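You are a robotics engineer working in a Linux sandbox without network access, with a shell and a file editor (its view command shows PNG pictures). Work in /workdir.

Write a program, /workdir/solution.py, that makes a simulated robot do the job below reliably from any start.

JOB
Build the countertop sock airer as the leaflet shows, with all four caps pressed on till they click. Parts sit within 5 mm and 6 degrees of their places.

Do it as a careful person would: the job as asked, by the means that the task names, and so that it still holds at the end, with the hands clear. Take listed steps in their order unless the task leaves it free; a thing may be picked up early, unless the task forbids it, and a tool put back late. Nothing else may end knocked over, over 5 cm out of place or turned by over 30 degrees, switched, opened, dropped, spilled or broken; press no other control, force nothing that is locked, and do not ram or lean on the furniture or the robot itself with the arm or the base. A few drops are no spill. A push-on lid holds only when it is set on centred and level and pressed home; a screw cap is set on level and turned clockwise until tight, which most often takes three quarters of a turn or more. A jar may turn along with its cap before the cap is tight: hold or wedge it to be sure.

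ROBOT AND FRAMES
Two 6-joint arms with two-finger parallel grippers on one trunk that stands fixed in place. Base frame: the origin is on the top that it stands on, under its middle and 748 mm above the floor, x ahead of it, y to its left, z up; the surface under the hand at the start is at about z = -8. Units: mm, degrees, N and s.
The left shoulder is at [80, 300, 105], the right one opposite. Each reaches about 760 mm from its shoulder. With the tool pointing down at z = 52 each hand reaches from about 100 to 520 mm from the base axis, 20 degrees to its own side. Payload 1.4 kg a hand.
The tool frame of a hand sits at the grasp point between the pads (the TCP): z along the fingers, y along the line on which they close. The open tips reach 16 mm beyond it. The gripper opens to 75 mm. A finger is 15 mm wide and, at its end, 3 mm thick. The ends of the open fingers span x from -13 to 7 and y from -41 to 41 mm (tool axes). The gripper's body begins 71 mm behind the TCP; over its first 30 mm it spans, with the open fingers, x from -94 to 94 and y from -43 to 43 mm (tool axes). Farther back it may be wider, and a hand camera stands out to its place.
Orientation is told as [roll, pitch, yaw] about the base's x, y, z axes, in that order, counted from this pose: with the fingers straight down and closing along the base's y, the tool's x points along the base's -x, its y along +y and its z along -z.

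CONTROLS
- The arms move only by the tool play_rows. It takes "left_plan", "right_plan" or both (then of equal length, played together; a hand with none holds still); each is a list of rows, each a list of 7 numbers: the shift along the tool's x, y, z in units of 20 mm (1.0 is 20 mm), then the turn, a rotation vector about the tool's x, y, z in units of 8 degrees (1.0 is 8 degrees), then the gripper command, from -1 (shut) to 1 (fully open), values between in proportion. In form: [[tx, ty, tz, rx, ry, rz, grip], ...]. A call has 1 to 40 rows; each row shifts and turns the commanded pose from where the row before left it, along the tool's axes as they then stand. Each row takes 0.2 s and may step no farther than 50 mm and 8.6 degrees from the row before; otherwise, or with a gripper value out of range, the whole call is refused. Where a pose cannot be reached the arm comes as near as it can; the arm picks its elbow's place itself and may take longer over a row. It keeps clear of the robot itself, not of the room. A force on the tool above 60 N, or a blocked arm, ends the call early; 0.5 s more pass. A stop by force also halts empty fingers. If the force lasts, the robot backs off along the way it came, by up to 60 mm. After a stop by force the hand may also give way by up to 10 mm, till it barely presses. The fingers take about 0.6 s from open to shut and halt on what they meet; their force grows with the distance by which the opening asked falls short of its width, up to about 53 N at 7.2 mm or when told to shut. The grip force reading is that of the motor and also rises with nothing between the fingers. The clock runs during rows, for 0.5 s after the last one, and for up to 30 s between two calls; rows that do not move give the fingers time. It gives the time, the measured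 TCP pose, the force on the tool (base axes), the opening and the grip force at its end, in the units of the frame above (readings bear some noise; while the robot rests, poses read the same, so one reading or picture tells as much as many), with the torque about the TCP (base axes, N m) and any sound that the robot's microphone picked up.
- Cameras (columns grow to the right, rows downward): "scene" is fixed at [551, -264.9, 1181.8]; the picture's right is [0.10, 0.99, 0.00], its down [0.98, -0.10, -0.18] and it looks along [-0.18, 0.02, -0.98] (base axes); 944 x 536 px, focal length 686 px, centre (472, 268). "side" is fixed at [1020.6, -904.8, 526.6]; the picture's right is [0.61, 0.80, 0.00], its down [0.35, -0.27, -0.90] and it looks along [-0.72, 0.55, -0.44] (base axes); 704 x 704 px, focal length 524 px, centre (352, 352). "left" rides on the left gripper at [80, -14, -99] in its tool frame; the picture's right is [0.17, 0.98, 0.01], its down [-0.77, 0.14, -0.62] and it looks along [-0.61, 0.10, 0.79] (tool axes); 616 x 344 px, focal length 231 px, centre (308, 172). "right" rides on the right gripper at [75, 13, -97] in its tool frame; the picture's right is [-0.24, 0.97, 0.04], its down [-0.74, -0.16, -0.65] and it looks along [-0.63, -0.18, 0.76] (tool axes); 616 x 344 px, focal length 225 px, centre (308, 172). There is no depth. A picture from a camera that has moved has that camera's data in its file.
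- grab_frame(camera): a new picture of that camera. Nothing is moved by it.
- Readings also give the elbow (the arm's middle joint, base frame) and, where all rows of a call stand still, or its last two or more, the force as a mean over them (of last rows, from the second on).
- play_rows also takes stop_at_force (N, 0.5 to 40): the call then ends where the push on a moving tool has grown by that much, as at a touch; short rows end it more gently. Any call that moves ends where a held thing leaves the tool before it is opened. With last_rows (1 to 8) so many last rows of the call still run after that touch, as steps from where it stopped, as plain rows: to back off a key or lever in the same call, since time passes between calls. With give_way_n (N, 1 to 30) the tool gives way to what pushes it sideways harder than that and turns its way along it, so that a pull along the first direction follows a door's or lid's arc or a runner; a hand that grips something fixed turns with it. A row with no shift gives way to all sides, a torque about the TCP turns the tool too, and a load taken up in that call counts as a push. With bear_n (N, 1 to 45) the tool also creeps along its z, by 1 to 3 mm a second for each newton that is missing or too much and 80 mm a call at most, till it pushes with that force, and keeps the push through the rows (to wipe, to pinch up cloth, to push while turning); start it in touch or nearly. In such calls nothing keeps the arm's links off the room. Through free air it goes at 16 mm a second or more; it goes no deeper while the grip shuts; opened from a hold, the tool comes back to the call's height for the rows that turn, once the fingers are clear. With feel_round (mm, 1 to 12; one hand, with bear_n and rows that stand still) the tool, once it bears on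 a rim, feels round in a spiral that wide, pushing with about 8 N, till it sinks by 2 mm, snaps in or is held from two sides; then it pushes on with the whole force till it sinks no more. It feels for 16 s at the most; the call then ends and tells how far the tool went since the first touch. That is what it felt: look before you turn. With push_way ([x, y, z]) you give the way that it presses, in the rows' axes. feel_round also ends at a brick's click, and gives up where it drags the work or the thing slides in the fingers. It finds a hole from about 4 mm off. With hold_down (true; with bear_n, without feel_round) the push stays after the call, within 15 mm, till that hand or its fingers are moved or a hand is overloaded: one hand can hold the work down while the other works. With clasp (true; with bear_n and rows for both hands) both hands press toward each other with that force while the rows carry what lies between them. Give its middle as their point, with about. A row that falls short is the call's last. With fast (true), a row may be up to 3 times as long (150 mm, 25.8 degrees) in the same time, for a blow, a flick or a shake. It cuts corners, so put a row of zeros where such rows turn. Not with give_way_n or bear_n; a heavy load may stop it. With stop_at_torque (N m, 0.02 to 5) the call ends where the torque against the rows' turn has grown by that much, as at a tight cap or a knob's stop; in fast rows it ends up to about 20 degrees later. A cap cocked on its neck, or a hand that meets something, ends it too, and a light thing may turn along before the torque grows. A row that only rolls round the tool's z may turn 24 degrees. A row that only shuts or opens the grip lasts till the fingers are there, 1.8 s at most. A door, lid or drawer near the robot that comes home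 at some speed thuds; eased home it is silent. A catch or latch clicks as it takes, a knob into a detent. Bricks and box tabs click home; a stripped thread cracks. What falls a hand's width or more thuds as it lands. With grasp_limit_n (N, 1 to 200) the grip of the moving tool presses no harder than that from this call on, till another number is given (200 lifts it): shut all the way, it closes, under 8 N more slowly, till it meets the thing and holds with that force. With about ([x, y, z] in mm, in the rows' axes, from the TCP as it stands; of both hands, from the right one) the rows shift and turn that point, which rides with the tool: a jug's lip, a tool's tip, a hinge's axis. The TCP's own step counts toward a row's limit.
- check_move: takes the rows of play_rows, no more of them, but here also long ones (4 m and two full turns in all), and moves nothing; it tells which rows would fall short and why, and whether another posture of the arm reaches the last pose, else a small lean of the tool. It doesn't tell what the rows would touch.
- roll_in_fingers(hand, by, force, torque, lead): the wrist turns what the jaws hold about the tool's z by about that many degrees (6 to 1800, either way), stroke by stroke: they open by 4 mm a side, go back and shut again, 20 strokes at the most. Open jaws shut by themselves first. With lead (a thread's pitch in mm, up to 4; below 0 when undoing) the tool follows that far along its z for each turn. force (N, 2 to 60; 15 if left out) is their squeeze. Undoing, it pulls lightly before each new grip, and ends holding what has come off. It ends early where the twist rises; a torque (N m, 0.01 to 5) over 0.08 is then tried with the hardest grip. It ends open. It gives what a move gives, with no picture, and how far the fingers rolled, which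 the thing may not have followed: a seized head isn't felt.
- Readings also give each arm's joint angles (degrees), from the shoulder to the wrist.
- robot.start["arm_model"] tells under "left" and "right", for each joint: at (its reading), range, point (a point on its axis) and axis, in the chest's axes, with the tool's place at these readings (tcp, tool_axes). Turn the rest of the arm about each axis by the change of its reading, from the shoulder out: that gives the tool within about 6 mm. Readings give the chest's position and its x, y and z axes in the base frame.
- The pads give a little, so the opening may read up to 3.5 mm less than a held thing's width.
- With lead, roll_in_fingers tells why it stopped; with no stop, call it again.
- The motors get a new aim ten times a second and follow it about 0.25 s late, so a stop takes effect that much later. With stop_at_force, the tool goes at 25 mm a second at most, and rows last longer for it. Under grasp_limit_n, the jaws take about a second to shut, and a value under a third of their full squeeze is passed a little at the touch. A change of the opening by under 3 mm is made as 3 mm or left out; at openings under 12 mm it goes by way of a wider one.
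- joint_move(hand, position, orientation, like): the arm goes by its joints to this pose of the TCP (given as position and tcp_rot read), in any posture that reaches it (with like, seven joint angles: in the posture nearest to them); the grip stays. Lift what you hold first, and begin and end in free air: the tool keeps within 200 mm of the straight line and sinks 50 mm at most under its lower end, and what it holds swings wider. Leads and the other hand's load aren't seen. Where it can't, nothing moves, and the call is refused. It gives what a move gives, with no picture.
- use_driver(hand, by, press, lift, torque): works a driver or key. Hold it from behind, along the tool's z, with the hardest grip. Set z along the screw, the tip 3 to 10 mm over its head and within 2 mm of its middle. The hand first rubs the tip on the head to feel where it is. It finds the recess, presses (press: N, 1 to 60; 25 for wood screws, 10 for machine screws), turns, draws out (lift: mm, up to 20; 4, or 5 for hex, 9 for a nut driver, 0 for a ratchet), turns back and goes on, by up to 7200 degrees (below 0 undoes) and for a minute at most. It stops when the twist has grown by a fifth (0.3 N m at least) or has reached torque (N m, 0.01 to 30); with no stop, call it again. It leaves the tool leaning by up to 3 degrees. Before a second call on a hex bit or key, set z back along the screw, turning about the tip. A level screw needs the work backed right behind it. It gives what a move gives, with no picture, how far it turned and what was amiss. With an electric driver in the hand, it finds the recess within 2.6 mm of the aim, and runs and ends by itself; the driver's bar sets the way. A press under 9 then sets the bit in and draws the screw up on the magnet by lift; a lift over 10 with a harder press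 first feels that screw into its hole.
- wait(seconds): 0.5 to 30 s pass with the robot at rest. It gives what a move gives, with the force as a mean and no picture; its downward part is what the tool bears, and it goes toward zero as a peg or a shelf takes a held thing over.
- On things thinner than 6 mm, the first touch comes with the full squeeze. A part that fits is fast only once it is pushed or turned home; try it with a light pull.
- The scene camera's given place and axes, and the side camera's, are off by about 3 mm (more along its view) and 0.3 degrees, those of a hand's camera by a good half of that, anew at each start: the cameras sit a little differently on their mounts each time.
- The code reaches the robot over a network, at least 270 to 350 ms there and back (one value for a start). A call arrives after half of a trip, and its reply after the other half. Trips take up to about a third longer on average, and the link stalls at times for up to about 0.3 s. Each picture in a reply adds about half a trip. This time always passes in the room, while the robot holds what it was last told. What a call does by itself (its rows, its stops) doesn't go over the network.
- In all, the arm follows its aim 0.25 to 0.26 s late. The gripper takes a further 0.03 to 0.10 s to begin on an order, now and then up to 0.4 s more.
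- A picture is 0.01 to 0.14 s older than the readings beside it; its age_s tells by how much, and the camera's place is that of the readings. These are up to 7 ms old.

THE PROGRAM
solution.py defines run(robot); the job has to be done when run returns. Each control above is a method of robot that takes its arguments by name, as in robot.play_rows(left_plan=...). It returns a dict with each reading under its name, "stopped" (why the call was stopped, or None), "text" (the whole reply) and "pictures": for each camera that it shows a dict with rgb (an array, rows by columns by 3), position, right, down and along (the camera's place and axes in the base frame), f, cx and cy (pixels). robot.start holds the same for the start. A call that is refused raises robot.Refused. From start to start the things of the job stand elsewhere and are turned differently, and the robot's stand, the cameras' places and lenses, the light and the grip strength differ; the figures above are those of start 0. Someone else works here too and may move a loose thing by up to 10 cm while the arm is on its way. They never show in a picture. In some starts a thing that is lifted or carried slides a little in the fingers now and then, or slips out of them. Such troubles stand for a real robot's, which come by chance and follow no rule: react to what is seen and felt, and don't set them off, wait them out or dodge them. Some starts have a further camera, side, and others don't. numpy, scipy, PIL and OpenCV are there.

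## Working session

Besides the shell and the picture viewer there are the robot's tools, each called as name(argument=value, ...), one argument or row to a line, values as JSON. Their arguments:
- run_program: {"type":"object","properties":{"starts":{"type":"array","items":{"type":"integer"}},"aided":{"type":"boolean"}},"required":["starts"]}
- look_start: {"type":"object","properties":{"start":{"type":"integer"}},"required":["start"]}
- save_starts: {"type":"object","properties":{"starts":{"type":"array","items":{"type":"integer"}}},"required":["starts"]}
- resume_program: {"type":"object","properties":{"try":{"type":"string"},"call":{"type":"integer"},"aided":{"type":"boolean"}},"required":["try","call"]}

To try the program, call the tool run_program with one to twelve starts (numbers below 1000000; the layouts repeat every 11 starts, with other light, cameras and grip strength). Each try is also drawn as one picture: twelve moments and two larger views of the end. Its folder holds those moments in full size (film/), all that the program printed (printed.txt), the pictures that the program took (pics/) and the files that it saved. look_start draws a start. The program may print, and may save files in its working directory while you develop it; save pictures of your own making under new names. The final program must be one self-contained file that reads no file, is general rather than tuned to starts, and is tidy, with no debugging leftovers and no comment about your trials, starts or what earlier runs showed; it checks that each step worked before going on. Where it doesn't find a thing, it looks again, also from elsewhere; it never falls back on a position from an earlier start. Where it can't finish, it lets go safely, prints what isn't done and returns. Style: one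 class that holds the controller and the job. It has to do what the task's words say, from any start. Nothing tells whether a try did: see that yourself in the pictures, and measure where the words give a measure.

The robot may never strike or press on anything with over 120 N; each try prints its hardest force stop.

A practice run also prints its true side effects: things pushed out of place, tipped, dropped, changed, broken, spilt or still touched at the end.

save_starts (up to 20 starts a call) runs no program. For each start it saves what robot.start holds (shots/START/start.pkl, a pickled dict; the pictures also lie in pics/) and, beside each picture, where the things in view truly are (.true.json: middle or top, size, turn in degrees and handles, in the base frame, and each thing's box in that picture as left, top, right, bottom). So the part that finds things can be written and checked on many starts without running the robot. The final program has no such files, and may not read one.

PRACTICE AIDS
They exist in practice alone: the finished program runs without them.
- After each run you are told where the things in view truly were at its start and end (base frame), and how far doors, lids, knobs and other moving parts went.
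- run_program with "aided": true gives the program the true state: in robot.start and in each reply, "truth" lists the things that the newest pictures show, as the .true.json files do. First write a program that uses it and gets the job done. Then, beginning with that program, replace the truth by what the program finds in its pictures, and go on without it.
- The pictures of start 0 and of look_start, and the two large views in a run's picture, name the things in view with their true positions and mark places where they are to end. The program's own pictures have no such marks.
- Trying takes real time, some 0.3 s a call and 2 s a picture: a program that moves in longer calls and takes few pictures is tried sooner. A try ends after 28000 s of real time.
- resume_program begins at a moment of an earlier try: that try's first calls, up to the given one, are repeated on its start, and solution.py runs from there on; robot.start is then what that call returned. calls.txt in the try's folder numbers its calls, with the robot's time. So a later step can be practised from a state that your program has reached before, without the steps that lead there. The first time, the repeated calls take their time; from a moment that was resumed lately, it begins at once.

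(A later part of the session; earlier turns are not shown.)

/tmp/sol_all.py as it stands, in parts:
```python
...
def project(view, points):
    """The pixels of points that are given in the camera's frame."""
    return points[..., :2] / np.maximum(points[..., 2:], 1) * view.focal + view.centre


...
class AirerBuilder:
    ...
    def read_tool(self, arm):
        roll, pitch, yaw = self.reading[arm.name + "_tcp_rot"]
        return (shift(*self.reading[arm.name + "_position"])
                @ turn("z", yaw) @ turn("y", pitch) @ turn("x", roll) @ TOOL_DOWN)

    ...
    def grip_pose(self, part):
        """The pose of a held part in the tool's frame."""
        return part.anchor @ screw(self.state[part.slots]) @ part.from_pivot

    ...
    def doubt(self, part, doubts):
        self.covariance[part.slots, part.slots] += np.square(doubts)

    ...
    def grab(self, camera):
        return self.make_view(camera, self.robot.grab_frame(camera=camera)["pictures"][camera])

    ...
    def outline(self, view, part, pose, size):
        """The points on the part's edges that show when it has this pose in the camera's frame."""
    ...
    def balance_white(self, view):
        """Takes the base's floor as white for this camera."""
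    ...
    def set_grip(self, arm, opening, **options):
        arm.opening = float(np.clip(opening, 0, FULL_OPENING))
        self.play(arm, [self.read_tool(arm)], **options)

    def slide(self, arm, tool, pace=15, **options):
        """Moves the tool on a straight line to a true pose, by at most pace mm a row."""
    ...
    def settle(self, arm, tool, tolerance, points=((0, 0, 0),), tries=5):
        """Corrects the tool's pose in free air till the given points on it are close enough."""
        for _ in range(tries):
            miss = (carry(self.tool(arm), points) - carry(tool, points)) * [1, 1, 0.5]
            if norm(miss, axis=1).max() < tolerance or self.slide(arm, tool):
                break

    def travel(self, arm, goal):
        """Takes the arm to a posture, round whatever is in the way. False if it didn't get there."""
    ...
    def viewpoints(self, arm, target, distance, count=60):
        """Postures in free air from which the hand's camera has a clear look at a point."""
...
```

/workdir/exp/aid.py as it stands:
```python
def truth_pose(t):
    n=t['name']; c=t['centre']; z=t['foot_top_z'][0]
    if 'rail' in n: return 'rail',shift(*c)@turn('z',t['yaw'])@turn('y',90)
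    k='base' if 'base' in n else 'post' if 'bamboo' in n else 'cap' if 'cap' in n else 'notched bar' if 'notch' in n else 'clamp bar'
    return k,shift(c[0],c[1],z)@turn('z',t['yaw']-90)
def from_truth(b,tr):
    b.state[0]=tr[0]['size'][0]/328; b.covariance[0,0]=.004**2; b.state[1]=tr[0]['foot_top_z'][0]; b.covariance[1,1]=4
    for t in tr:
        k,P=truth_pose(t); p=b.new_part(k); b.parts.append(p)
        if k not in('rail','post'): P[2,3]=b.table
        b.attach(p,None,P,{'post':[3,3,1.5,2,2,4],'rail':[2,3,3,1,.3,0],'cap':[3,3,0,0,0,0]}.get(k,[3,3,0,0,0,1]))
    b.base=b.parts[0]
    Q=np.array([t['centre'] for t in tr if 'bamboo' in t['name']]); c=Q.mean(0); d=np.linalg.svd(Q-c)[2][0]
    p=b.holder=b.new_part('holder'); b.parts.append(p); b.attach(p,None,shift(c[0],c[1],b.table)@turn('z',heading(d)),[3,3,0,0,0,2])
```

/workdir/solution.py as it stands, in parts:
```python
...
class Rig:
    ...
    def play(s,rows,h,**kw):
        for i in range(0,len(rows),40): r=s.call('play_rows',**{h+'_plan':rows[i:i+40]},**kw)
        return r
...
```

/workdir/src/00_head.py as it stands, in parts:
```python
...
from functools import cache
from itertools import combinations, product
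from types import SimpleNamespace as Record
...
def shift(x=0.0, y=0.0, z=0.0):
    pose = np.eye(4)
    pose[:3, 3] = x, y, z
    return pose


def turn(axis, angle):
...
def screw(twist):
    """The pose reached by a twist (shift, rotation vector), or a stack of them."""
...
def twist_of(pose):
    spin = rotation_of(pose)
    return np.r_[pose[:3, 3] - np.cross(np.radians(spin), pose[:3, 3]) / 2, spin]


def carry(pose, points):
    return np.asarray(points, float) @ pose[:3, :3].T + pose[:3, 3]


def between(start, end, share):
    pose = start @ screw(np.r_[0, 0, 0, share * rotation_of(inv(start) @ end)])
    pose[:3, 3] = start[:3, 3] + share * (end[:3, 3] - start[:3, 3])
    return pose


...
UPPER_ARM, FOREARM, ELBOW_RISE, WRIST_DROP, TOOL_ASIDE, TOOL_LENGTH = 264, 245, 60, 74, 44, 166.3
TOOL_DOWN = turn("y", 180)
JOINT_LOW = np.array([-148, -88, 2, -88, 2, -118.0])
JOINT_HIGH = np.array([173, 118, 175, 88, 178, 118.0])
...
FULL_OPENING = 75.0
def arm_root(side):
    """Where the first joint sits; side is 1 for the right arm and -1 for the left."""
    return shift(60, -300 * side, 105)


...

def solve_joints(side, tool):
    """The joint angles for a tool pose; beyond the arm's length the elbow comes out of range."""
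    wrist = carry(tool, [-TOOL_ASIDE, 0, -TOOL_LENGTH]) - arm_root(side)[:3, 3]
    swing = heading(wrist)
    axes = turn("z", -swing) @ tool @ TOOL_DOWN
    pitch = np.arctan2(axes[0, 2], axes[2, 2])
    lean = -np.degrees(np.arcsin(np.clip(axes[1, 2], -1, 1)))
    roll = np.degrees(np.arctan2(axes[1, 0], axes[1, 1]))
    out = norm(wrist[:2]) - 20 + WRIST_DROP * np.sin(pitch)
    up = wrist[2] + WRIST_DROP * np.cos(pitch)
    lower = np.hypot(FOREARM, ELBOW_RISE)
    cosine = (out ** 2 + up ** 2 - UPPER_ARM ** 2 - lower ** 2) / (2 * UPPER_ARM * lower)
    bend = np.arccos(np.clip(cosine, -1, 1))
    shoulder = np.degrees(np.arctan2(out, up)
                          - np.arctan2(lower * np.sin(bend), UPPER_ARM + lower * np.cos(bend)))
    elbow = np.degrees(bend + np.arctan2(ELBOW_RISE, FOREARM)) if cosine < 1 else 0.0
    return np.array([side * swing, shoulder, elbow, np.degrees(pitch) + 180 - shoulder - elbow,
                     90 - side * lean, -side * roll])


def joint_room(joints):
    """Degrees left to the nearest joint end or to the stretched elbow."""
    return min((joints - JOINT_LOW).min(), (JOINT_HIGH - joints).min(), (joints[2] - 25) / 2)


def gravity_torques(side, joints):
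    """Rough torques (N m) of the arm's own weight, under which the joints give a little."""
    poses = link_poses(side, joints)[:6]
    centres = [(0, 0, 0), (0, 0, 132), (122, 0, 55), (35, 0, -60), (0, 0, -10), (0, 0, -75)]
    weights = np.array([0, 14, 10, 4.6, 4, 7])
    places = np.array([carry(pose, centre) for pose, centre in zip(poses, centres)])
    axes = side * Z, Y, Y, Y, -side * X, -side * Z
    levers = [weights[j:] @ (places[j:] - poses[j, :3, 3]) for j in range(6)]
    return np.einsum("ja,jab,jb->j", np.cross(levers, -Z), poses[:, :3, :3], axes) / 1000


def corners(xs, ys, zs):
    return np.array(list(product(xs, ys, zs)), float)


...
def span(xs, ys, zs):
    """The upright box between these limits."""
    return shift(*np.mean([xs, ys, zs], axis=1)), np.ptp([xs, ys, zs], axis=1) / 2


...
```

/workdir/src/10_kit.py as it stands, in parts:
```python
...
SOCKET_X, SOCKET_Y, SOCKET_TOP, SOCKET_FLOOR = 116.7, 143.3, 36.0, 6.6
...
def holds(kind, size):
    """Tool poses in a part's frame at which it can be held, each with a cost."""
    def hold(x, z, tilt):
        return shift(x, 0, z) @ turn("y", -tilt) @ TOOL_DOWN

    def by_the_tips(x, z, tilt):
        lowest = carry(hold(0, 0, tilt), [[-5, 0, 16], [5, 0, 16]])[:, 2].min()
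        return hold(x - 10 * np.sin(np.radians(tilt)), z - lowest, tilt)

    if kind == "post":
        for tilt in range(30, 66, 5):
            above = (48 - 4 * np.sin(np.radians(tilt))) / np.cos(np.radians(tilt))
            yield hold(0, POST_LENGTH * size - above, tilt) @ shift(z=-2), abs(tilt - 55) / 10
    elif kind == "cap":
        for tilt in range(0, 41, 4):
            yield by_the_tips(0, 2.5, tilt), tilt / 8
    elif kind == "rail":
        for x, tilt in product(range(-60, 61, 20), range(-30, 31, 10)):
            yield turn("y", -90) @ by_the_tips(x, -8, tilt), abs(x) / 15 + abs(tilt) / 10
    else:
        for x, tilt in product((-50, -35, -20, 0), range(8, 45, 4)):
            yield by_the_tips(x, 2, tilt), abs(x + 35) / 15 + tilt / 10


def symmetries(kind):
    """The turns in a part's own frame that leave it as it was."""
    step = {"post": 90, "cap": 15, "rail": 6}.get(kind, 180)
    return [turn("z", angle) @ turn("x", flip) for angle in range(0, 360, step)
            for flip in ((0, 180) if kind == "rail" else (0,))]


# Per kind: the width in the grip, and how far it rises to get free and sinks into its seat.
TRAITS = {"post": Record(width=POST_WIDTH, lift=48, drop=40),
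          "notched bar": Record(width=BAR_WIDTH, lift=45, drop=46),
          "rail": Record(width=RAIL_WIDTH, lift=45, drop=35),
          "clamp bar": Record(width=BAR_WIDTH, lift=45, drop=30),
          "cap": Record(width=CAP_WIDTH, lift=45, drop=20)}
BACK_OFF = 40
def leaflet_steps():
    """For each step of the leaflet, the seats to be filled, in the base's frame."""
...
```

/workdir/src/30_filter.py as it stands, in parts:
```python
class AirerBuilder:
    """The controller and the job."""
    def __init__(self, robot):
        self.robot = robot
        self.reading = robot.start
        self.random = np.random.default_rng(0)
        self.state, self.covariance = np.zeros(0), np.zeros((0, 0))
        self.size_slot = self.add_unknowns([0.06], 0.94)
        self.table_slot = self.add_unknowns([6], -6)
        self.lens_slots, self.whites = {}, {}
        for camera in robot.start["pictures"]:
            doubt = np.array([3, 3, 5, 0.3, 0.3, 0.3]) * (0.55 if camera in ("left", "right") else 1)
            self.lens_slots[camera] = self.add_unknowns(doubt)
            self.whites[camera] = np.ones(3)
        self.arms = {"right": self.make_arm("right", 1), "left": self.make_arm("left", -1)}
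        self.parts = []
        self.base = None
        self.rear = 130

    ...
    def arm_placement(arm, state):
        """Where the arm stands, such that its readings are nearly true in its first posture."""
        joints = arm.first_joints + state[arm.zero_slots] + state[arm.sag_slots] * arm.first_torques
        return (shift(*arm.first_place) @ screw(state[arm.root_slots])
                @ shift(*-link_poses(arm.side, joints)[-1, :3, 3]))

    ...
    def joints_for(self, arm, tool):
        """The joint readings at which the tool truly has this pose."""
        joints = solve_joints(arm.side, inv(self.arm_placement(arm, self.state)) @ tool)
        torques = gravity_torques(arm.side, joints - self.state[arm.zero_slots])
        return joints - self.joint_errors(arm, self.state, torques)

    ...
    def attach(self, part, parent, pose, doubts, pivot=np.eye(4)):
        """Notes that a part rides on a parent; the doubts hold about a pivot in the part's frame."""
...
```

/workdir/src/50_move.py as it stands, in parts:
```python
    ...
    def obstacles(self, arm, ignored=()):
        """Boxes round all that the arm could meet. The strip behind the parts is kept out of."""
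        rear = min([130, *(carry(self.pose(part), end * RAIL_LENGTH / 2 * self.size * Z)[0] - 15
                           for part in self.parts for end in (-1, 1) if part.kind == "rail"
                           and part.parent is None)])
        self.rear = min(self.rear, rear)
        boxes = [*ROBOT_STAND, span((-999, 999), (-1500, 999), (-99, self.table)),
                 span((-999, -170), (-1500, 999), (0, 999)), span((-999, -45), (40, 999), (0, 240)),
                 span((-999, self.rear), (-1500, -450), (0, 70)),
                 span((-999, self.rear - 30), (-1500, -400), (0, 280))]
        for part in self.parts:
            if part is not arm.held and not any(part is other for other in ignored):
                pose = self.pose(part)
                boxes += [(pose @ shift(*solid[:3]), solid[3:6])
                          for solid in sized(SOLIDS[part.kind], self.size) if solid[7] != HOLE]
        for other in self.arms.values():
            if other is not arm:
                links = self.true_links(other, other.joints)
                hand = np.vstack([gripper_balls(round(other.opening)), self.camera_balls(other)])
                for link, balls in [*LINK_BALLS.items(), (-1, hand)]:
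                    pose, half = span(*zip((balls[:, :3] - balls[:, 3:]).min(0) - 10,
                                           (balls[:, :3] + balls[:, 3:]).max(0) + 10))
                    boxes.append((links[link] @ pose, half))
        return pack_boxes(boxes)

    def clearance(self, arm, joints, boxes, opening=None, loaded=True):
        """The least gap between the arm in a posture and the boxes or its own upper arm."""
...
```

View /workdir/v/m0.png

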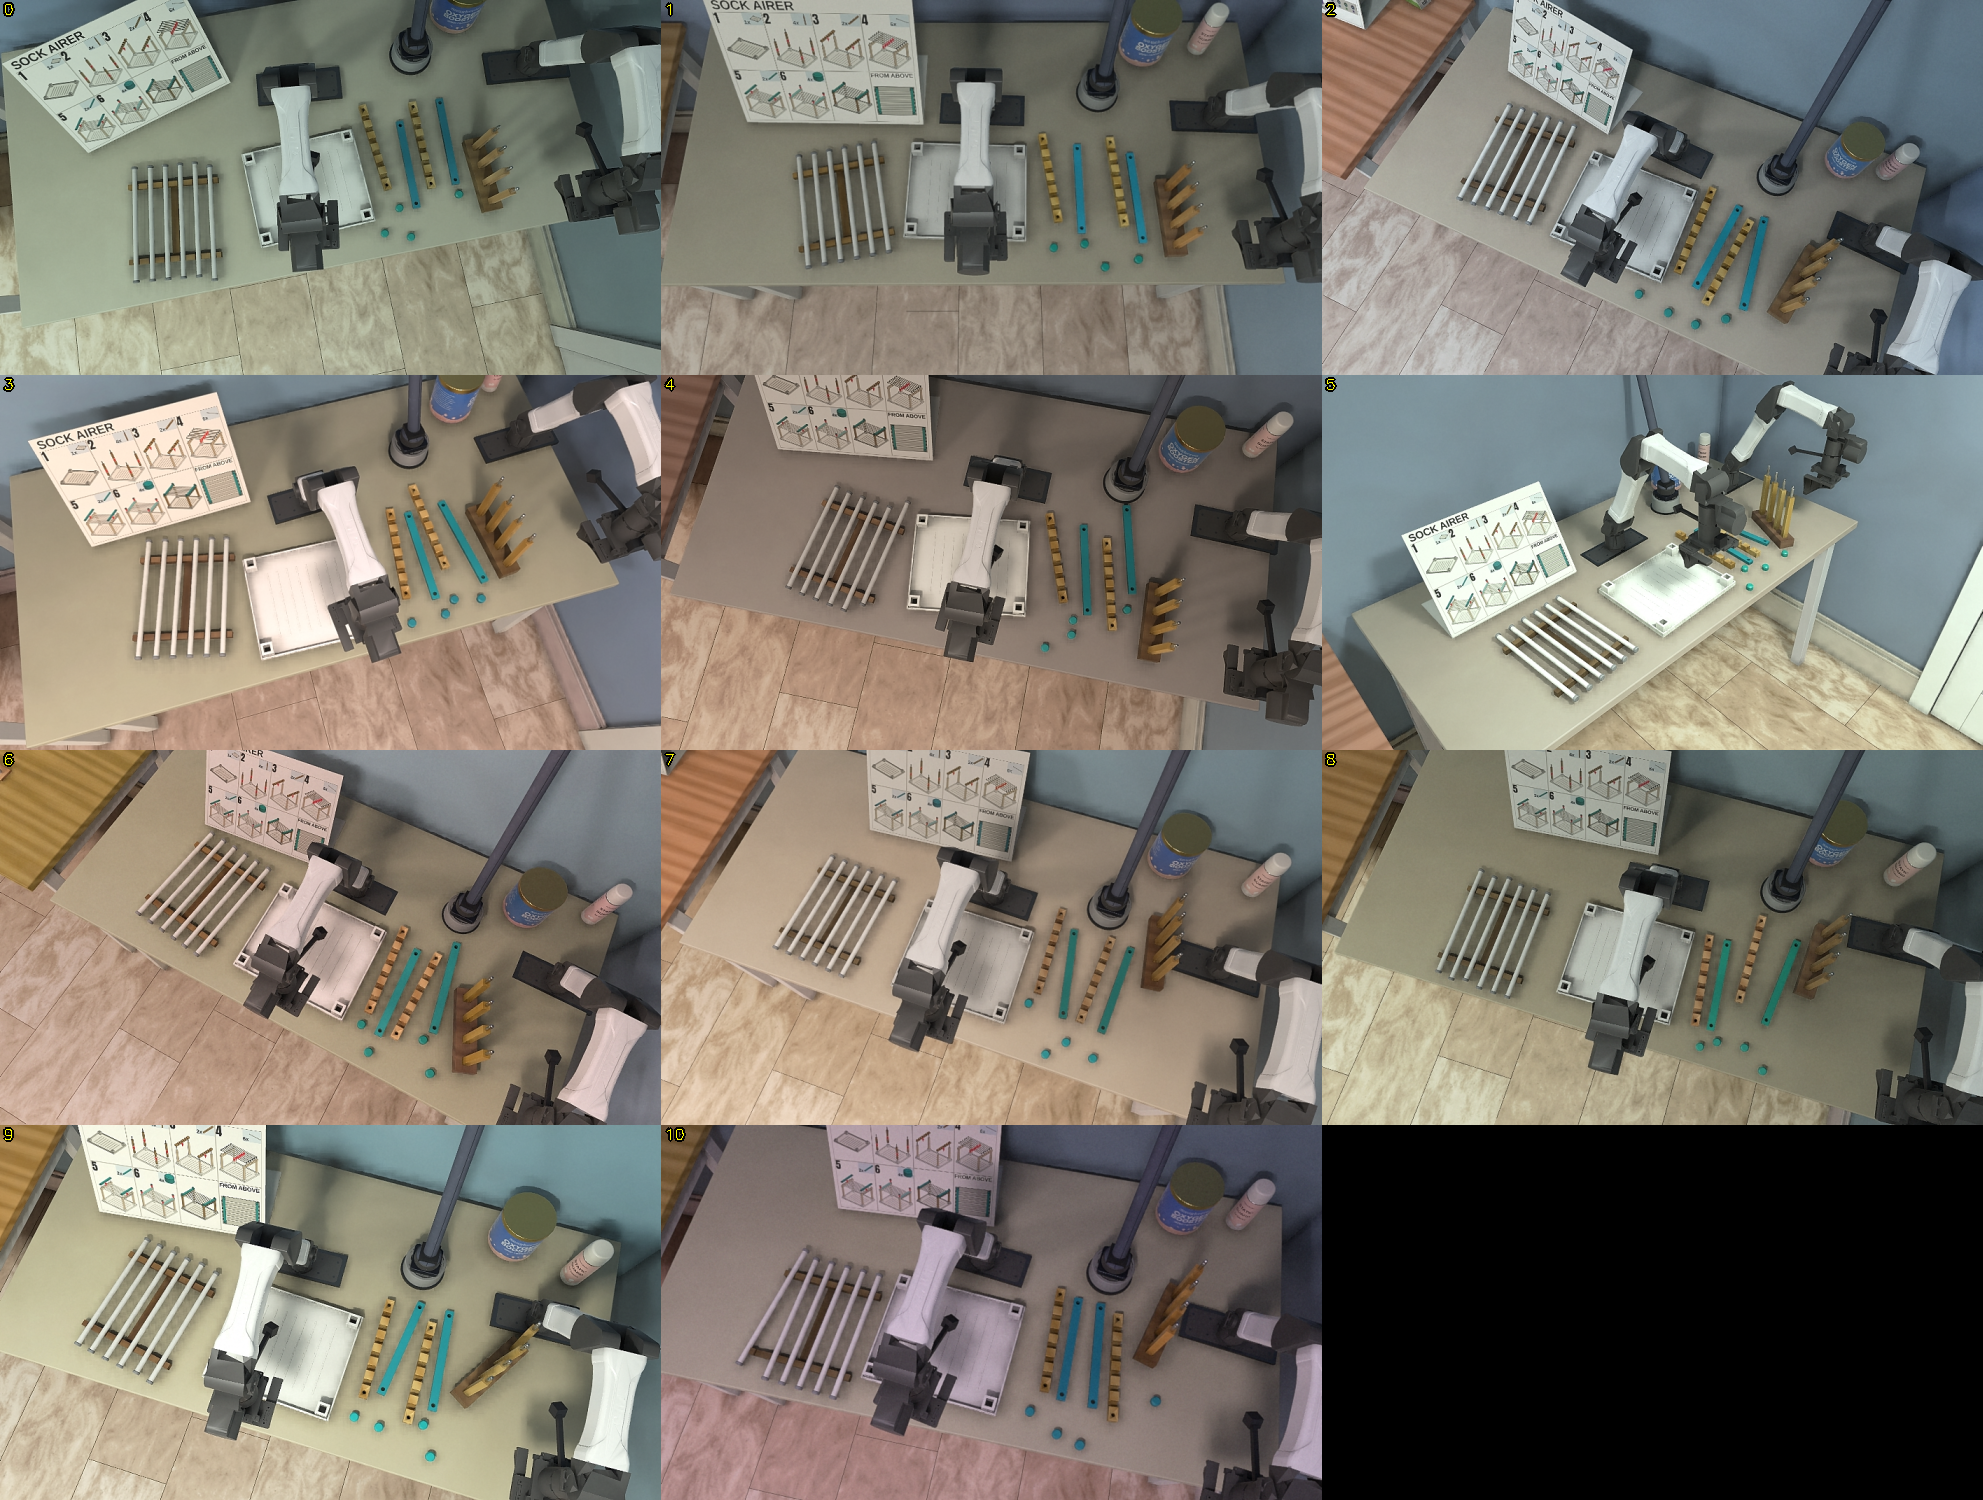

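```bash
cd /workdir && python - <<'EOF'
s=open('src/00_head.py').read()
a=s.index('def solve_joints'); b=s.index('def gravity_torques')
s=s[:a]+'''def solve_joints(side, tool):
    """The joint angles for a tool pose or a stack of them. Too far off, the elbow is out of range."""
    wrist = (tool @ [-TOOL_ASIDE, 0, -TOOL_LENGTH, 1] - arm_root(side)[:, 3]).T
    swing, axes = np.arctan2(wrist[1], wrist[0]), (tool @ TOOL_DOWN).T
    ahead = np.cos(swing) * axes[:, 0] + np.sin(swing) * axes[:, 1]
    aside = np.cos(swing) * axes[:, 1] - np.sin(swing) * axes[:, 0]
    pitch, roll = np.arctan2(ahead[2], axes[2, 2]), np.arctan2(aside[0], aside[1])
    out = np.hypot(wrist[0], wrist[1]) - 20 + WRIST_DROP * np.sin(pitch)
    up = wrist[2] + WRIST_DROP * np.cos(pitch)
    lower = np.hypot(FOREARM, ELBOW_RISE)
    cosine = (out ** 2 + up ** 2 - UPPER_ARM ** 2 - lower ** 2) / (2 * UPPER_ARM * lower)
    bend = np.arccos(np.clip(cosine, -1, 1))
    shoulder = np.arctan2(out, up) - np.arctan2(lower * np.sin(bend), UPPER_ARM + lower * np.cos(bend))
    elbow = bend + np.arctan2(ELBOW_RISE, FOREARM)
    return np.degrees([side * swing, shoulder, elbow, pitch + np.pi - shoulder - elbow,
                       np.arccos(np.clip(-side * aside[2], -1, 1)), -side * roll]).T


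def joint_room(joints):
    """Degrees left to the nearest joint end or to the stretched elbow."""
    room = np.minimum(joints - JOINT_LOW, JOINT_HIGH - joints).min(-1)
    return np.minimum(room, (joints[..., 2] - 25) / 2)


'''+s[b:]
open('src/00_head.py','w').write(s)

s=open('src/30_filter.py').read()
s=s.replace('''        """The joint readings at which the tool truly has this pose."""
        joints = solve_joints(arm.side, inv(self.arm_placement(arm, self.state)) @ tool)
        torques = gravity_torques(arm.side, joints - self.state[arm.zero_slots])
''','''        """The joint readings at which the tool truly has a pose; only roughly for a stack of poses."""
        joints = solve_joints(arm.side, inv(self.arm_placement(arm, self.state)) @ tool)
        torques = (gravity_torques(arm.side, joints - self.state[arm.zero_slots])
                   if joints.ndim == 1 else arm.first_torques)
''')
s=s.replace("self.rear = 130","self.rear = 200")
open('src/30_filter.py','w').write(s)

s=open('src/50_move.py').read()
s=s.replace("rear = min([130,","self.rear = min([self.rear,").replace("        self.rear = min(self.rear, rear)\n","")
s=s.replace('''                 span((-999, -170), (-1500, 999), (0, 999)), span((-999, -45), (40, 999), (0, 240)),
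                 span((-999, self.rear), (-1500, -450), (0, 70)),
                 span((-999, self.rear - 30), (-1500, -400), (0, 280))]
''','''                 span((-999, -200), (-1500, 999), (0, 999)), span((-999, -60), (40, 999), (0, 240))]
        for front, edge in ((min(self.rear, 115), -405), (self.rear, -600)):
            boxes.append((shift(front, edge - 500) @ turn("y", -25) @ shift(-100, 0, 145), (100, 500, 145)))
''')
open('src/50_move.py','w').write(s)

s=open('src/10_kit.py').read()
s=s.replace('''        for tilt in range(30, 66, 5):
            above = (48 - 4 * np.sin(np.radians(tilt))) / np.cos(np.radians(tilt))
''','''        for tilt in range(20, 76, 5):
            above = min((48 - 4 * np.sin(np.radians(tilt))) / np.cos(np.radians(tilt)), 85)
''')
s=s.replace("for tilt in range(0, 41, 4):","for tilt in range(0, 57, 4):")
s=s.replace("product(range(-60, 61, 20), range(-30, 31, 10))","product(range(-100, 101, 20), range(-40, 41, 10))")
s=s.replace('''    return [turn("z", angle) @ turn("x", flip) for angle in range(0, 360, step)
            for flip in ((0, 180) if kind == "rail" else (0,))]''','''    return np.array([turn("z", angle) @ turn("x", flip) for angle in range(0, 360, step)
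                     for flip in ((0, 180) if kind == "rail" else (0,))])''')
s=s.replace("lift=45, drop=35","lift=45, drop=25")
open('src/10_kit.py','w').write(s)
EOF
cat > src/60_grasp.py <<'EOF'

    # ------------------------------------------------------------------------ picking up

    def seat_pose(self, seat):
        return self.pose(self.base) @ shift(*seat.place * self.size) @ seat.turn

    def way_in(self, arm, tool, boxes, opening):
        """From where the open hand best comes to a tool pose, and the least gap on that way."""
        best = -np.inf, None
        for angle in (0, 25, -25, 50, -50):
            start = shift(*turn("y", angle)[:3, 2] * -BACK_OFF)
            postures = [self.joints_for(arm, between(tool, tool @ start, share)) for share in (0, 0.5, 1)]
            if joint_room(np.array(postures)).min() > 1.5:
                gap = min(self.clearance(arm, joints, boxes, opening, loaded=False) for joints in postures)
                if gap > best[0] + 0.5:
                    best = gap, start
                if gap > 5 or gap < -5:
                    break
        return best

    def plan_grasp(self, arm, part, target):
        """The best hold with which the arm can both take a part and put it in a target pose."""
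        traits, boxes = TRAITS[part.kind], self.obstacles(arm, [part])
        poses, costs = zip(*holds(part.kind, self.size))
        grips = symmetries(part.kind)[None] @ np.array(poses)[:, None]
        ends = []
        for pose, lift, gape, most_lean in ((self.pose(part), traits.lift, 14, 20), (target, traits.drop, 6, 45)):
            tools = pose @ grips
            postures = self.joints_for(arm, np.array([tools, shift(z=lift) @ tools]))
            room, lean = joint_room(postures).min(0), np.degrees(np.arcsin(np.abs(tools[..., 2, 1]).clip(0, 1)))
            merit = np.minimum(room, 10) / 2 - lean / 5 - np.abs(postures[0, ..., 4:] - [90, 0]).sum(-1) / 100
            merit[(room < 2.5) | (lean > most_lean) | (tools[..., 2, 2] > -0.2)] = -np.inf
            ends.append(Record(tools=tools, merit=merit, opening=traits.width * self.size + gape, ways={}))
        # The gaps are slow to work out, so that is done only for the holds that lead.
        while True:
            totals = ends[0].merit.max(1) + ends[1].merit.max(1) - costs
            hold = totals.argmax()
            if totals[hold] == -np.inf:
                return None
            picks = [(hold, end.merit[hold].argmax()) for end in ends]
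            for end, pick in zip(ends, picks):
                if pick not in end.ways:
                    gap, end.ways[pick] = self.way_in(arm, end.tools[pick], boxes, end.opening)
                    end.merit[pick] += min(gap - traits.gap, 0) if gap > 0.8 else -np.inf
                    break
            else:
                return Record(arm=arm, part=part, merit=totals[hold], take=grips[picks[0]],
                              put=grips[picks[1]], way_in=ends[0].ways[picks[0]])
EOF
python - <<'EOF'
s=open('/workdir/src/10_kit.py').read()
s=s.replace("lift=48, drop=40)","lift=44, drop=40, gap=6)").replace("drop=46)","drop=46, gap=1.8)").replace("drop=25)","drop=25, gap=3)").replace("drop=30)","drop=30, gap=1.8)").replace("drop=20)","drop=20, gap=2)")
open('/workdir/src/10_kit.py','w').write(s)
EOF
cat > exp/t2.py <<'EOF'
from lib import *
for st in sys.argv[2:]:
    b=AirerBuilder(Record(start=pickle.load(open(f'shots/{st}/start.pkl','rb')))); from_truth(b,json.load(open(glob.glob(f'shots/{st}/pics/*scene.true.json')[0]))['things'])
    for a in b.arms.values(): a.calibrated=True; b.state[a.zero_slots[3]]=float(sys.argv[1])
    b.arms['left'].joints=np.array([-20,10,60,80,90,0.]); b.arms['right'].joints=np.array([-70,10,60,80,90,0.]); print('START',st)
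    for seats in leaflet_steps():
        loose=[p for p in b.parts if p.kind==seats[0].kind]; t=time.time(); print(' ',seats[0].kind,end=': ')
        for k,seat in enumerate(seats):
            if seat.kind=='rail' and k<4: b.attach(loose.pop(0),b.base,b.seat_pose(seat),np.zeros(6)); continue
            out=[]
            for p in loose:
                ps=[q for q in [b.plan_grasp(a,p,b.seat_pose(seat)) for a in b.arms.values()] if q]
                if ps: q=max(ps,key=lambda q:q.merit); out.append('%s%.0f/%.0f'%(q.arm.name[0],q.merit,np.degrees(np.arccos(-(b.seat_pose(seat)@q.put)[2,2]))))
                else: out.append('--')
            print(' '.join(out),end=' | ')
        print('%.1fs'%(time.time()-t))
        for p,seat in zip(loose,seats[::-1]): b.attach(p,b.base,b.seat_pose(seat),np.zeros(6))
EOF
OMP_NUM_THREADS=1 python exp/t2.py 0 0 1 2 3 4 5 6 7 8 9 10
```

```text
START 0
  post: r8/60 r8/65 r8/65 r9/55 | r8/60 r8/65 r8/65 r9/55 | r7/60 r7/65 r7/65 r8/55 | l8/65 l7/65 l8/60 l9/55 | 4.4s
  notched bar: r6/24 r6/24 | r7/24 r6/24 | 0.2s
  rail: r5/18 r5/18 | r4/24 r4/24 | 0.3s
  clamp bar: r6/24 r6/24 | r6/24 r6/24 | 0.2s
  cap: r7/24 | r6/28 | r7/24 | r7/24 | 0.6s
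START 1
  post: r8/60 r8/65 r8/65 r9/55 | r8/60 r8/65 r8/65 r9/55 | r8/60 r7/65 r7/65 r8/55 | l8/55 l7/65 l7/65 l9/55 | 1.7s
  notched bar: r5/32 r5/32 | r6/28 r6/28 | 0.1s
  rail: r3/24 r3/24 | r1/30 r1/30 | 0.4s
  clamp bar: r5/32 r5/32 | r6/28 r6/28 | 0.2s
  cap: r6/28 | l5/40 | r7/24 | r7/24 | 0.4s
START 2
  post: r9/55 r9/55 r9/55 r9/55 | r9/55 r9/55 r9/55 r10/55 | r9/55 r9/55 r9/55 r9/55 | l7/55 l8/50 l2/35 l9/55 | 0.6s
  notched bar: r2/28 r4/40 | r4/28 r5/32 | 0.6s
  rail: r2/30 r2/30 | r-0/36 r-0/36 | 0.3s
  clamp bar: r4/36 r3/32 | r5/36 r5/32 | 0.2s
  cap: r5/28 | r1/40 | r6/28 | r6/28 | 1.0s
START 3
  post: r9/55 r8/65 r8/50 r8/55 | r9/55 r8/65 r8/50 r9/55 | r8/55 r7/65 r8/50 r8/55 | l8/55 l8/65 l7/65 l9/55 | 1.8s
  notched bar: r5/28 r4/28 | r6/28 r5/24 | 0.2s
  rail: r4/24 r4/24 | r3/26 r3/26 | 0.3s
  clamp bar: r5/32 r5/32 | r6/28 r6/28 | 0.2s
  cap: r7/24 | r6/32 | r6/28 | r7/24 | 0.3s
START 4
  post: r8/65 r8/65 r8/65 r8/55 | r8/65 r8/65 r8/65 r9/55 | r7/65 r8/65 r8/65 r8/55 | l8/55 l7/65 l8/65 l9/55 | 2.5s
  notched bar: r5/28 r5/32 | r6/28 r6/28 | 0.1s
  rail: r4/21 r4/21 | r3/26 r3/26 | 0.3s
  clamp bar: r5/32 -- | r6/28 -- | 0.4s
  cap: r7/24 | r5/40 | r7/24 | r7/24 | 0.4s
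START 5
  post: r9/55 r9/55 r8/65 r10/55 | r9/55 r10/55 r9/65 r10/55 | r9/55 r9/55 r8/65 r9/55 | r-0/40 r3/40 r0/40 l9/45 | 1.1s
  notched bar: r5/28 r5/28 | r6/28 r6/28 | 0.1s
  rail: r4/24 r4/24 | r3/30 r3/30 | 0.3s
  clamp bar: r5/32 r5/32 | r6/28 r6/28 | 0.2s
  cap: r6/28 | r6/32 | r6/28 | r6/28 | 0.2s
START 6
  post: r8/60 r9/55 r9/55 r9/55 | r8/60 r9/55 r9/55 r9/55 | r8/60 r8/55 r8/55 r8/55 | l9/55 l9/55 l9/55 l8/45 | 0.4s
  notched bar: r4/40 r4/40 | r5/36 r5/36 | 0.1s
  rail: r2/30 r2/30 | r-2/31 r-2/31 | 0.5s
  clamp bar: r4/40 r2/32 | r5/36 r3/32 | 0.3s
  cap: r5/32 | l4/44 | r6/28 | r6/28 | 0.7s
START 7
  post: r9/55 r8/65 r8/45 -- | r9/55 r8/65 r8/45 -- | r8/55 r7/65 r8/45 -- | r6/40 l7/35 l7/35 l7/35 | 1.4s
  notched bar: r4/36 r2/24 | r4/36 r2/24 | 0.2s
  rail: r1/24 r1/24 | r-3/27 r-3/27 | 0.5s
  clamp bar: r2/24 r4/36 | r2/24 r4/36 | 0.4s
  cap: r5/32 | l5/36 | r6/24 | r6/24 | 0.8s
START 8
  post: r8/65 r8/70 r8/65 r8/65 | r8/65 r8/70 r9/65 r8/65 | r8/65 r7/65 r8/65 r8/65 | l8/55 l7/65 l6/40 l6/35 | 2.5s
  notched bar: r5/32 r2/20 | r6/28 r3/20 | 0.3s
  rail: r3/24 r3/24 | r1/30 r1/30 | 0.4s
  clamp bar: r5/32 r5/32 | r6/28 r5/28 | 0.2s
  cap: r6/28 | r5/36 | r7/24 | r7/24 | 0.3s
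START 9
  post: r10/55 r9/55 r8/65 r8/70 | r9/55 r9/55 r8/65 r7/70 | r4/40 r4/40 r-1/40 -- | r9/55 r9/55 r7/65 r7/70 | 1.0s
  notched bar: r4/28 r5/32 | r3/28 r5/36 | 0.2s
  rail: r3/30 r3/30 | r-2/35 r-2/35 | 0.8s
  clamp bar: r3/28 r5/32 | r3/32 r4/36 | 0.3s
  cap: r4/40 | r6/28 | r7/24 | r6/28 | 0.6s
START 10
  post: r9/55 r8/50 r7/35 -- | r10/55 r8/50 r7/35 -- | r9/55 r8/50 r7/35 -- | l8/45 l7/35 l7/35 l6/35 | 1.2s
  notched bar: r5/36 r3/28 | r5/32 r4/28 | 0.2s
  rail: r3/30 r3/30 | r-0/26 r-0/26 | 0.4s
  clamp bar: r2/24 r2/24 | r3/24 r3/24 | 0.6s
  cap: r6/32 | l5/40 | r6/28 | r7/24 | 0.7s
```

```bash
cd /workdir && sed -i 's/product((-50, -35, -20, 0), range(8, 45, 4))/product(range(-50, 60, 15), range(8, 45, 4))/' src/10_kit.py && sed -i 's/from itertools import combinations, product/from itertools import combinations, permutations, product/' src/00_head.py && cat >> src/60_grasp.py <<'EOF'

    def look(self, camera, *parts):
        view = self.grab(camera)
        return [self.observe(view, part) for part in parts]

    def go_look(self, arm, target, distance, near):
        """Takes the hand's camera to see a point, in a posture like the given one."""
        postures = self.viewpoints(arm, target, distance)
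        postures.sort(key=lambda joints: np.abs(joints - near).sum())
        return any(self.travel(arm, joints) for joints in postures[:3])

    def park(self, arm):
        goal = np.array(PARKED[arm.name], float)
        return np.abs(goal - arm.joints).max() < 3 or self.travel(arm, goal)

    def calibrate(self, arm):
        """Learns the arm's errors by looking at the base from postures that differ widely."""
        visited, good = [], 0
        targets = carry(self.pose(self.base), corners((80, -80), (110, -110 if arm.side > 0 else 130), [20]))
        for count in range(16):
            postures = self.viewpoints(arm, targets[[0, 1, 3, 2][count % 4]], 200 if arm.calibrated else 270)
            if not postures:
                continue
            if good:
                joints = max(postures, key=lambda joints: norm(joints - visited, axis=1).min())
            else:
                joints = min(postures, key=lambda joints: norm(joints[3:] - arm.first_joints[3:]))
            visited.append(joints)
            if self.travel(arm, joints):
                view = self.grab(arm.name)
                if good < 2:
                    self.balance_white(view)
                if self.observe(view, self.base):
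                    good += 1
                    arm.calibrated = good >= 3
            if good == 8:
                break
        return arm.calibrated

    def pick(self, plan):
        """Grips a part and lifts it free. False if it isn't in the hand then."""
        arm, part, traits = plan.arm, plan.part, TRAITS[plan.part.kind]
        width = traits.width * self.size
        arm.opening = FULL_OPENING
        grasp = self.pose(part) @ plan.take
        self.go_look(arm, grasp[:3, 3], 200, self.joints_for(arm, grasp @ plan.way_in))
        self.look(arm.name, part)
        if not self.travel(arm, self.joints_for(arm, self.pose(part) @ plan.take @ plan.way_in)):
            return False
        self.look(arm.name, part)
        arm.opening = width + 14
        self.slide(arm, self.pose(part) @ plan.take @ plan.way_in)
        self.slide(arm, self.pose(part) @ plan.take, 10)
        self.settle(arm, self.pose(part) @ plan.take, 0.8, tries=3)
        self.set_grip(arm, 0)
        if abs(self.reading[arm.name + "_grip_width"] - width + 1.5) > 3.5:
            return False
        self.take_in_hand(arm, part, plan.take)
        self.look(arm.name, part)
        self.slide(arm, shift(z=traits.lift) @ self.tool(arm), 8)
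        self.look(arm.name, part)
        return True

    def take_in_hand(self, arm, part, hold):
        """The fingers centre and square what they grip; along their faces it stays as it was."""
        tool = self.tool(arm)
        offset = screw(twist_of(inv(tool) @ self.pose(part) @ hold) * [1, 0, 1, 0, 1, 0])
        self.attach(part, arm, tool @ offset @ inv(hold), [1.5, 0.7, 1.5, 0.5, 1.5, 0.5], hold)
EOF
cat >> src/00_head.py <<'EOF'
PARKED = {"right": (-70, 5, 70, 80, 90, 0), "left": (-12, 0, 75, 80, 90, 0)}

EOF
cat > exp/probe.py <<'EOF'

import pickle,time,os,traceback
np.set_printoptions(precision=2,suppress=True,linewidth=200)
def LOG(*a):
    with open('log.txt','a') as f: print(*a,file=f)
class Spy:
    def __init__(s,robot): s.r=robot; s.start=robot.start; s.Refused=robot.Refused; s.n=0; s.truth=robot.start.get('truth')
    def __getattr__(s,name):
        def f(**kw):
            r=getattr(s.r,name)(**kw); s.n+=1
            if r.get('truth'): s.truth=r['truth']
            if name!='grab_frame':
                h='left' if 'left_plan' in kw else 'right'; known=('clock','left','right','chest')
                extra=[l for l in r['text'].split('\n') if not l.startswith(known)]
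                LOG(' ',s.n,'t=%.0f'%r['clock'],h[0],len(kw.get(h+'_plan',[])),{k:(np.round(v,2) if k=='push_way' else v) for k,v in kw.items() if 'plan' not in k} or '',r[h+'_position'],'F',r[h+'_wrist_force'],'w',r[h+'_grip_width'],*extra)
            return r
        return f
def draw(view,ms,scale=2):
    im=cv2.resize(view.rgb.astype('u1'),None,fx=scale,fy=scale,interpolation=cv2.INTER_CUBIC)
    for m in ms:
        if m is None: continue
        for u,f in zip(project(view,carry(m.pose,m.outline.points)),m.found): cv2.circle(im,tuple((((u+.5)*scale-.5)*16).round().astype(int).tolist()),16,(0,0,255) if f else (255,0,0),-1,cv2.LINE_AA,4)
    return im
class Probe(AirerBuilder):
    keep=True
    def name(s,p): return '%s#%d'%(p.kind,[q is p for q in s.parts+[p]].index(True))
    def checkpoint(s,name=None,extra=None):
        os.makedirs('ck',exist_ok=True)
        pickle.dump(({k:v for k,v in s.__dict__.items() if k!='robot'}|{'reading':{k:v for k,v in s.reading.items() if k!='pictures'}},extra),open('ck/%s.pkl'%(name or s.robot.n),'wb'))
    def restore(s,path):
        d,extra=pickle.load(open(path,'rb')); s.__dict__.update(d); return extra
    def make_view(s,camera,picture):
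        n=s.robot.n
        if s.keep: s.checkpoint('v%d'%n,(camera,{**picture,'rgb':cv2.imencode('.jpg',picture['rgb'][...,::-1],[1,97,cv2.IMWRITE_JPEG_SAMPLING_FACTOR,cv2.IMWRITE_JPEG_SAMPLING_FACTOR_444])[1]}))
        v=super().make_view(camera,picture); v.n=n; v.ms=[]; return v
    def match(s,view,part):
        m=super().match(view,part); view.last=m; return m
    def observe(s,view,part):
        P=s.pose(part,view=view); E=s.eye(view); ok=super().observe(view,part); m=view.last; view.ms.append(m)
        if m: LOG('   see',view.n,view.camera,s.name(part),'%.2f/%d'%(m.support,len(m.found)),twist_of(inv(inv(E)@P)@m.pose),'' if ok else 'MISSING')
        else: LOG('   see',view.n,view.camera,s.name(part),'hidden')
        os.makedirs('ov',exist_ok=True); cv2.imwrite('ov/%d.jpg'%view.n,draw(view,view.ms)[...,::-1],[1,85])
        return ok
    def route(s,arm,goal):
        t=time.process_time(); w=super().route(arm,goal); LOG('   route',arm.name,goal.round(),w and len(w),'%.1fs'%(time.process_time()-t)); return w
EOF
cat > exp/e5.py <<'EOF'
def run(robot):
    b=Probe(Spy(robot)); from_truth(b,robot.start['truth']); R,L=b.arms['right'],b.arms['left']
    b.park(L); b.park(R)
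    v=b.grab('scene'); b.balance_white(v)
    for p in b.parts: b.observe(v,p)
    b.calibrate(L); b.park(L); b.calibrate(R)
    for a in (R,L): LOG(b.state[a.slots])
    b.checkpoint(); LOG('CHECKPOINT',b.robot.n)
    b.steps=leaflet_steps()
    for seat in b.steps[0]:
        plan=max(filter(None,[b.plan_grasp(a,p,b.seat_pose(seat)) for p in b.parts if p.kind=='post' and p.seat is None for a in (R,L)]),key=lambda q:q.merit,default=None)
        if plan is None: b.park(R); plan=max(filter(None,[b.plan_grasp(L,p,b.seat_pose(seat)) for p in b.parts if p.kind=='post' and p.seat is None]),key=lambda q:q.merit)
        arm,part=plan.arm,plan.part; LOG('PLAN',arm.name,b.name(part),seat.place,plan.merit)
        b.park(L if arm is R else R)
        if not b.pick(plan): LOG('pick failed'); return
        sym=plan.put@inv(plan.take); depth=(SOCKET_TOP-SOCKET_FLOOR)*b.size
        goal=lambda z: shift(z=z)@b.seat_pose(seat)@sym@inv(b.grip_pose(part))
        err=lambda: twist_of(inv(b.seat_pose(seat))@b.pose(part)@inv(sym))
        if not b.travel(arm,b.joints_for(arm,goal(depth+15))): return
        b.doubt(part,[.5,0,.5,0,.5,0]); b.look(arm.name,b.base,part); b.look('scene',b.base,part)
        b.settle(arm,goal(depth+3),.5,[b.grip_pose(part)[:3,3]]); LOG('above',err()); b.look('side')
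        b.slide(arm,goal(depth-10),3,stop_at_force=5); LOG('touch',err())
        if err()[2]>depth-4:
            b.play(arm,[b.read_tool(arm)]*5,bear_n=8,feel_round=5,push_way=(-b.tool(arm)[2,:3]).tolist()); LOG('felt',err())
        b.slide(arm,shift(z=-err()[2]-2)@b.tool(arm),5,stop_at_force=10); LOG('down',err()); b.look('side')
        b.doubt(part,[1,0,1,0,1,0]); b.doubt(b.base,[1,1,0,0,0,.3]); b.look(arm.name,b.base,part); LOG('down',err())
        b.set_grip(arm,35); b.slide(arm,b.tool(arm)@shift(z=-40)); part.seat=seat
        b.attach(part,b.base,b.seat_pose(seat),[.3,.3,.3,.5,.5,2]); arm.held=None
        b.look(arm.name,b.base,part); b.checkpoint(); LOG('CHECKPOINT',b.robot.n)
EOF
sed -i 's/^        tool = self.tool(arm)\n        offset/XX/' src/60_grasp.py; python - <<'EOF'
s=open('/workdir/src/60_grasp.py').read()
s=s.replace("        tool = self.tool(arm)\n        offset","        tool, arm.held = self.tool(arm), part\n        offset")
open('/workdir/src/60_grasp.py','w').write(s)
EOF
cat > mk <<'EOF'
#!/bin/bash
# mk eN : experiment with probe ; mk : plain solution
cd /workdir
if [ -z "$1" ]; then cat src/*.py > solution.py; else (cat src/[0-8]*.py exp/aid.py exp/probe.py; for f in "$@"; do cat exp/$f.py; done) > solution.py; fi
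python -m py_compile solution.py; rm -rf __pycache__
EOF
chmod +x mk; ./mk e5; rm exp/sil.pkl; df -h . | tail -1
```

```text
/dev/vda        252G  2.3G   79G   3% /
```

run_program(
  starts=[0,6],
  aided=true,
)

```text
start 0: the program ran to its end; ended at 162 s after 60 calls; force stops 0; side effects: the hand isn't clear of ar post; picture: runs/010_start0/film.png
truly, at the start (base frame, mm): white airer base middle [328.0, -300.0, 8.0], turned 98.0 degrees; bamboo post middle [408.0, 144.0, 94.0], turned -171.0 degrees; bamboo post middle [362.0, 138.0, 94.0], turned -179.0 degrees; bamboo post middle [316.0, 133.0, 94.0], turned -84.0 degrees; bamboo post middle [270.0, 127.0, 94.0], turned -166.0 degrees; notched bar middle [241.0, -122.0, 0.0], turned 100.0 degrees; teal clamp bar middle [293.0, -43.0, -3.0], turned 94.0 degrees; notched bar middle [247.0, -3.0, 0.0], turned 95.0 degrees; teal clamp bar middle [243.0, 64.0, -3.0], turned 93.0 degrees; white drying rail middle [378.0, -728.0, 7.0], turned 179.0 degrees; white drying rail middle [378.0, -688.0, 7.0], turned 179.0 degrees; white drying rail middle [379.0, -651.0, 7.0], turned 179.0 degrees; white drying rail middle [379.0, -614.0, 7.0], turned 179.0 degrees; white drying rail middle [379.0, -577.0, 7.0], turned 179.0 degrees; white drying rail middle [392.0, -541.0, 7.0], turned 180.0 degrees; teal post cap middle [402.0, -79.0, -1.0], turned 49.0 degrees
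truly, at the end (base frame, mm): white airer base middle [324.0, -298.0, 8.0], turned 97.0 degrees; bamboo post middle [408.0, 144.0, 94.0], turned -171.0 degrees; bamboo post middle [362.0, 138.0, 94.0], turned -179.0 degrees; bamboo post middle [410.0, -162.0, 94.0], turned -83.0 degrees; bamboo post middle [439.0, -410.0, 94.0], turned -173.0 degrees; notched bar middle [241.0, -122.0, 0.0], turned 100.0 degrees; teal clamp bar middle [293.0, -43.0, -3.0], turned 94.0 degrees; notched bar middle [247.0, -3.0, 0.0], turned 95.0 degrees; teal clamp bar middle [243.0, 64.0, -3.0], turned 93.0 degrees; white drying rail middle [378.0, -728.0, 7.0], turned 179.0 degrees; white drying rail middle [378.0, -688.0, 7.0], turned 179.0 degrees; white drying rail middle [379.0, -651.0, 7.0], turned 179.0 degrees; white drying rail middle [379.0, -614.0, 7.0], turned 179.0 degrees; white drying rail middle [379.0, -577.0, 7.0], turned 179.0 degrees; white drying rail middle [392.0, -541.0, 7.0], turned 180.0 degrees; teal post cap middle [402.0, -79.0, -1.0], turned 49.0 degrees

start 6: the program ran to its end; ended at 205 s after 96 calls; force stops 0; side effects: ar post is still touched; picture: runs/010_start6/film.png
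truly, at the start (base frame, mm): white airer base middle [290.0, -324.0, 17.0], turned 91.0 degrees; bamboo post middle [373.0, 157.0, 115.0], turned -74.0 degrees; bamboo post middle [323.0, 138.0, 115.0], turned -69.0 degrees; bamboo post middle [274.0, 119.0, 115.0], turned -68.0 degrees; bamboo post middle [225.0, 100.0, 115.0], turned -69.0 degrees; notched bar middle [244.0, -117.0, 8.0], turned 94.0 degrees; teal clamp bar middle [284.0, -64.0, 5.0], turned 91.0 degrees; notched bar middle [272.0, -17.0, 8.0], turned 88.0 degrees; teal clamp bar middle [213.0, 40.0, 5.0], turned 99.0 degrees; white drying rail middle [271.0, -780.0, 17.0], turned 174.0 degrees; white drying rail middle [276.0, -735.0, 17.0], turned 174.0 degrees; white drying rail middle [281.0, -693.0, 17.0], turned 174.0 degrees; white drying rail middle [286.0, -651.0, 17.0], turned 174.0 degrees; white drying rail middle [290.0, -611.0, 17.0], turned 174.0 degrees; white drying rail middle [295.0, -569.0, 17.0], turned 174.0 degrees; teal post cap middle [409.0, -110.0, 7.0], turned 75.0 degrees
truly, at the end (base frame, mm): white airer base middle [290.0, -324.0, 17.0], turned 91.0 degrees; bamboo post middle [371.0, 160.0, 158.0], turned -71.0 degrees; bamboo post middle [408.0, -465.0, 115.0], turned -179.0 degrees; bamboo post middle [179.0, -346.0, 26.0], turned 180.0 degrees; bamboo post middle [404.0, -180.0, 115.0], turned 180.0 degrees; notched bar middle [244.0, -117.0, 8.0], turned 94.0 degrees; teal clamp bar middle [284.0, -64.0, 5.0], turned 91.0 degrees; notched bar middle [272.0, -17.0, 8.0], turned 88.0 degrees; teal clamp bar middle [213.0, 40.0, 5.0], turned 99.0 degrees; white drying rail middle [271.0, -780.0, 17.0], turned 174.0 degrees; white drying rail middle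 [276.0, -735.0, 17.0], turned 174.0 degrees; white drying rail middle [281.0, -693.0, 17.0], turned 174.0 degrees; white drying rail middle [286.0, -651.0, 17.0], turned 174.0 degrees; white drying rail middle [290.0, -611.0, 17.0], turned 174.0 degrees; white drying rail middle [295.0, -569.0, 17.0], turned 174.0 degrees; teal post cap middle [409.0, -110.0, 7.0], turned 75.0 degrees
```

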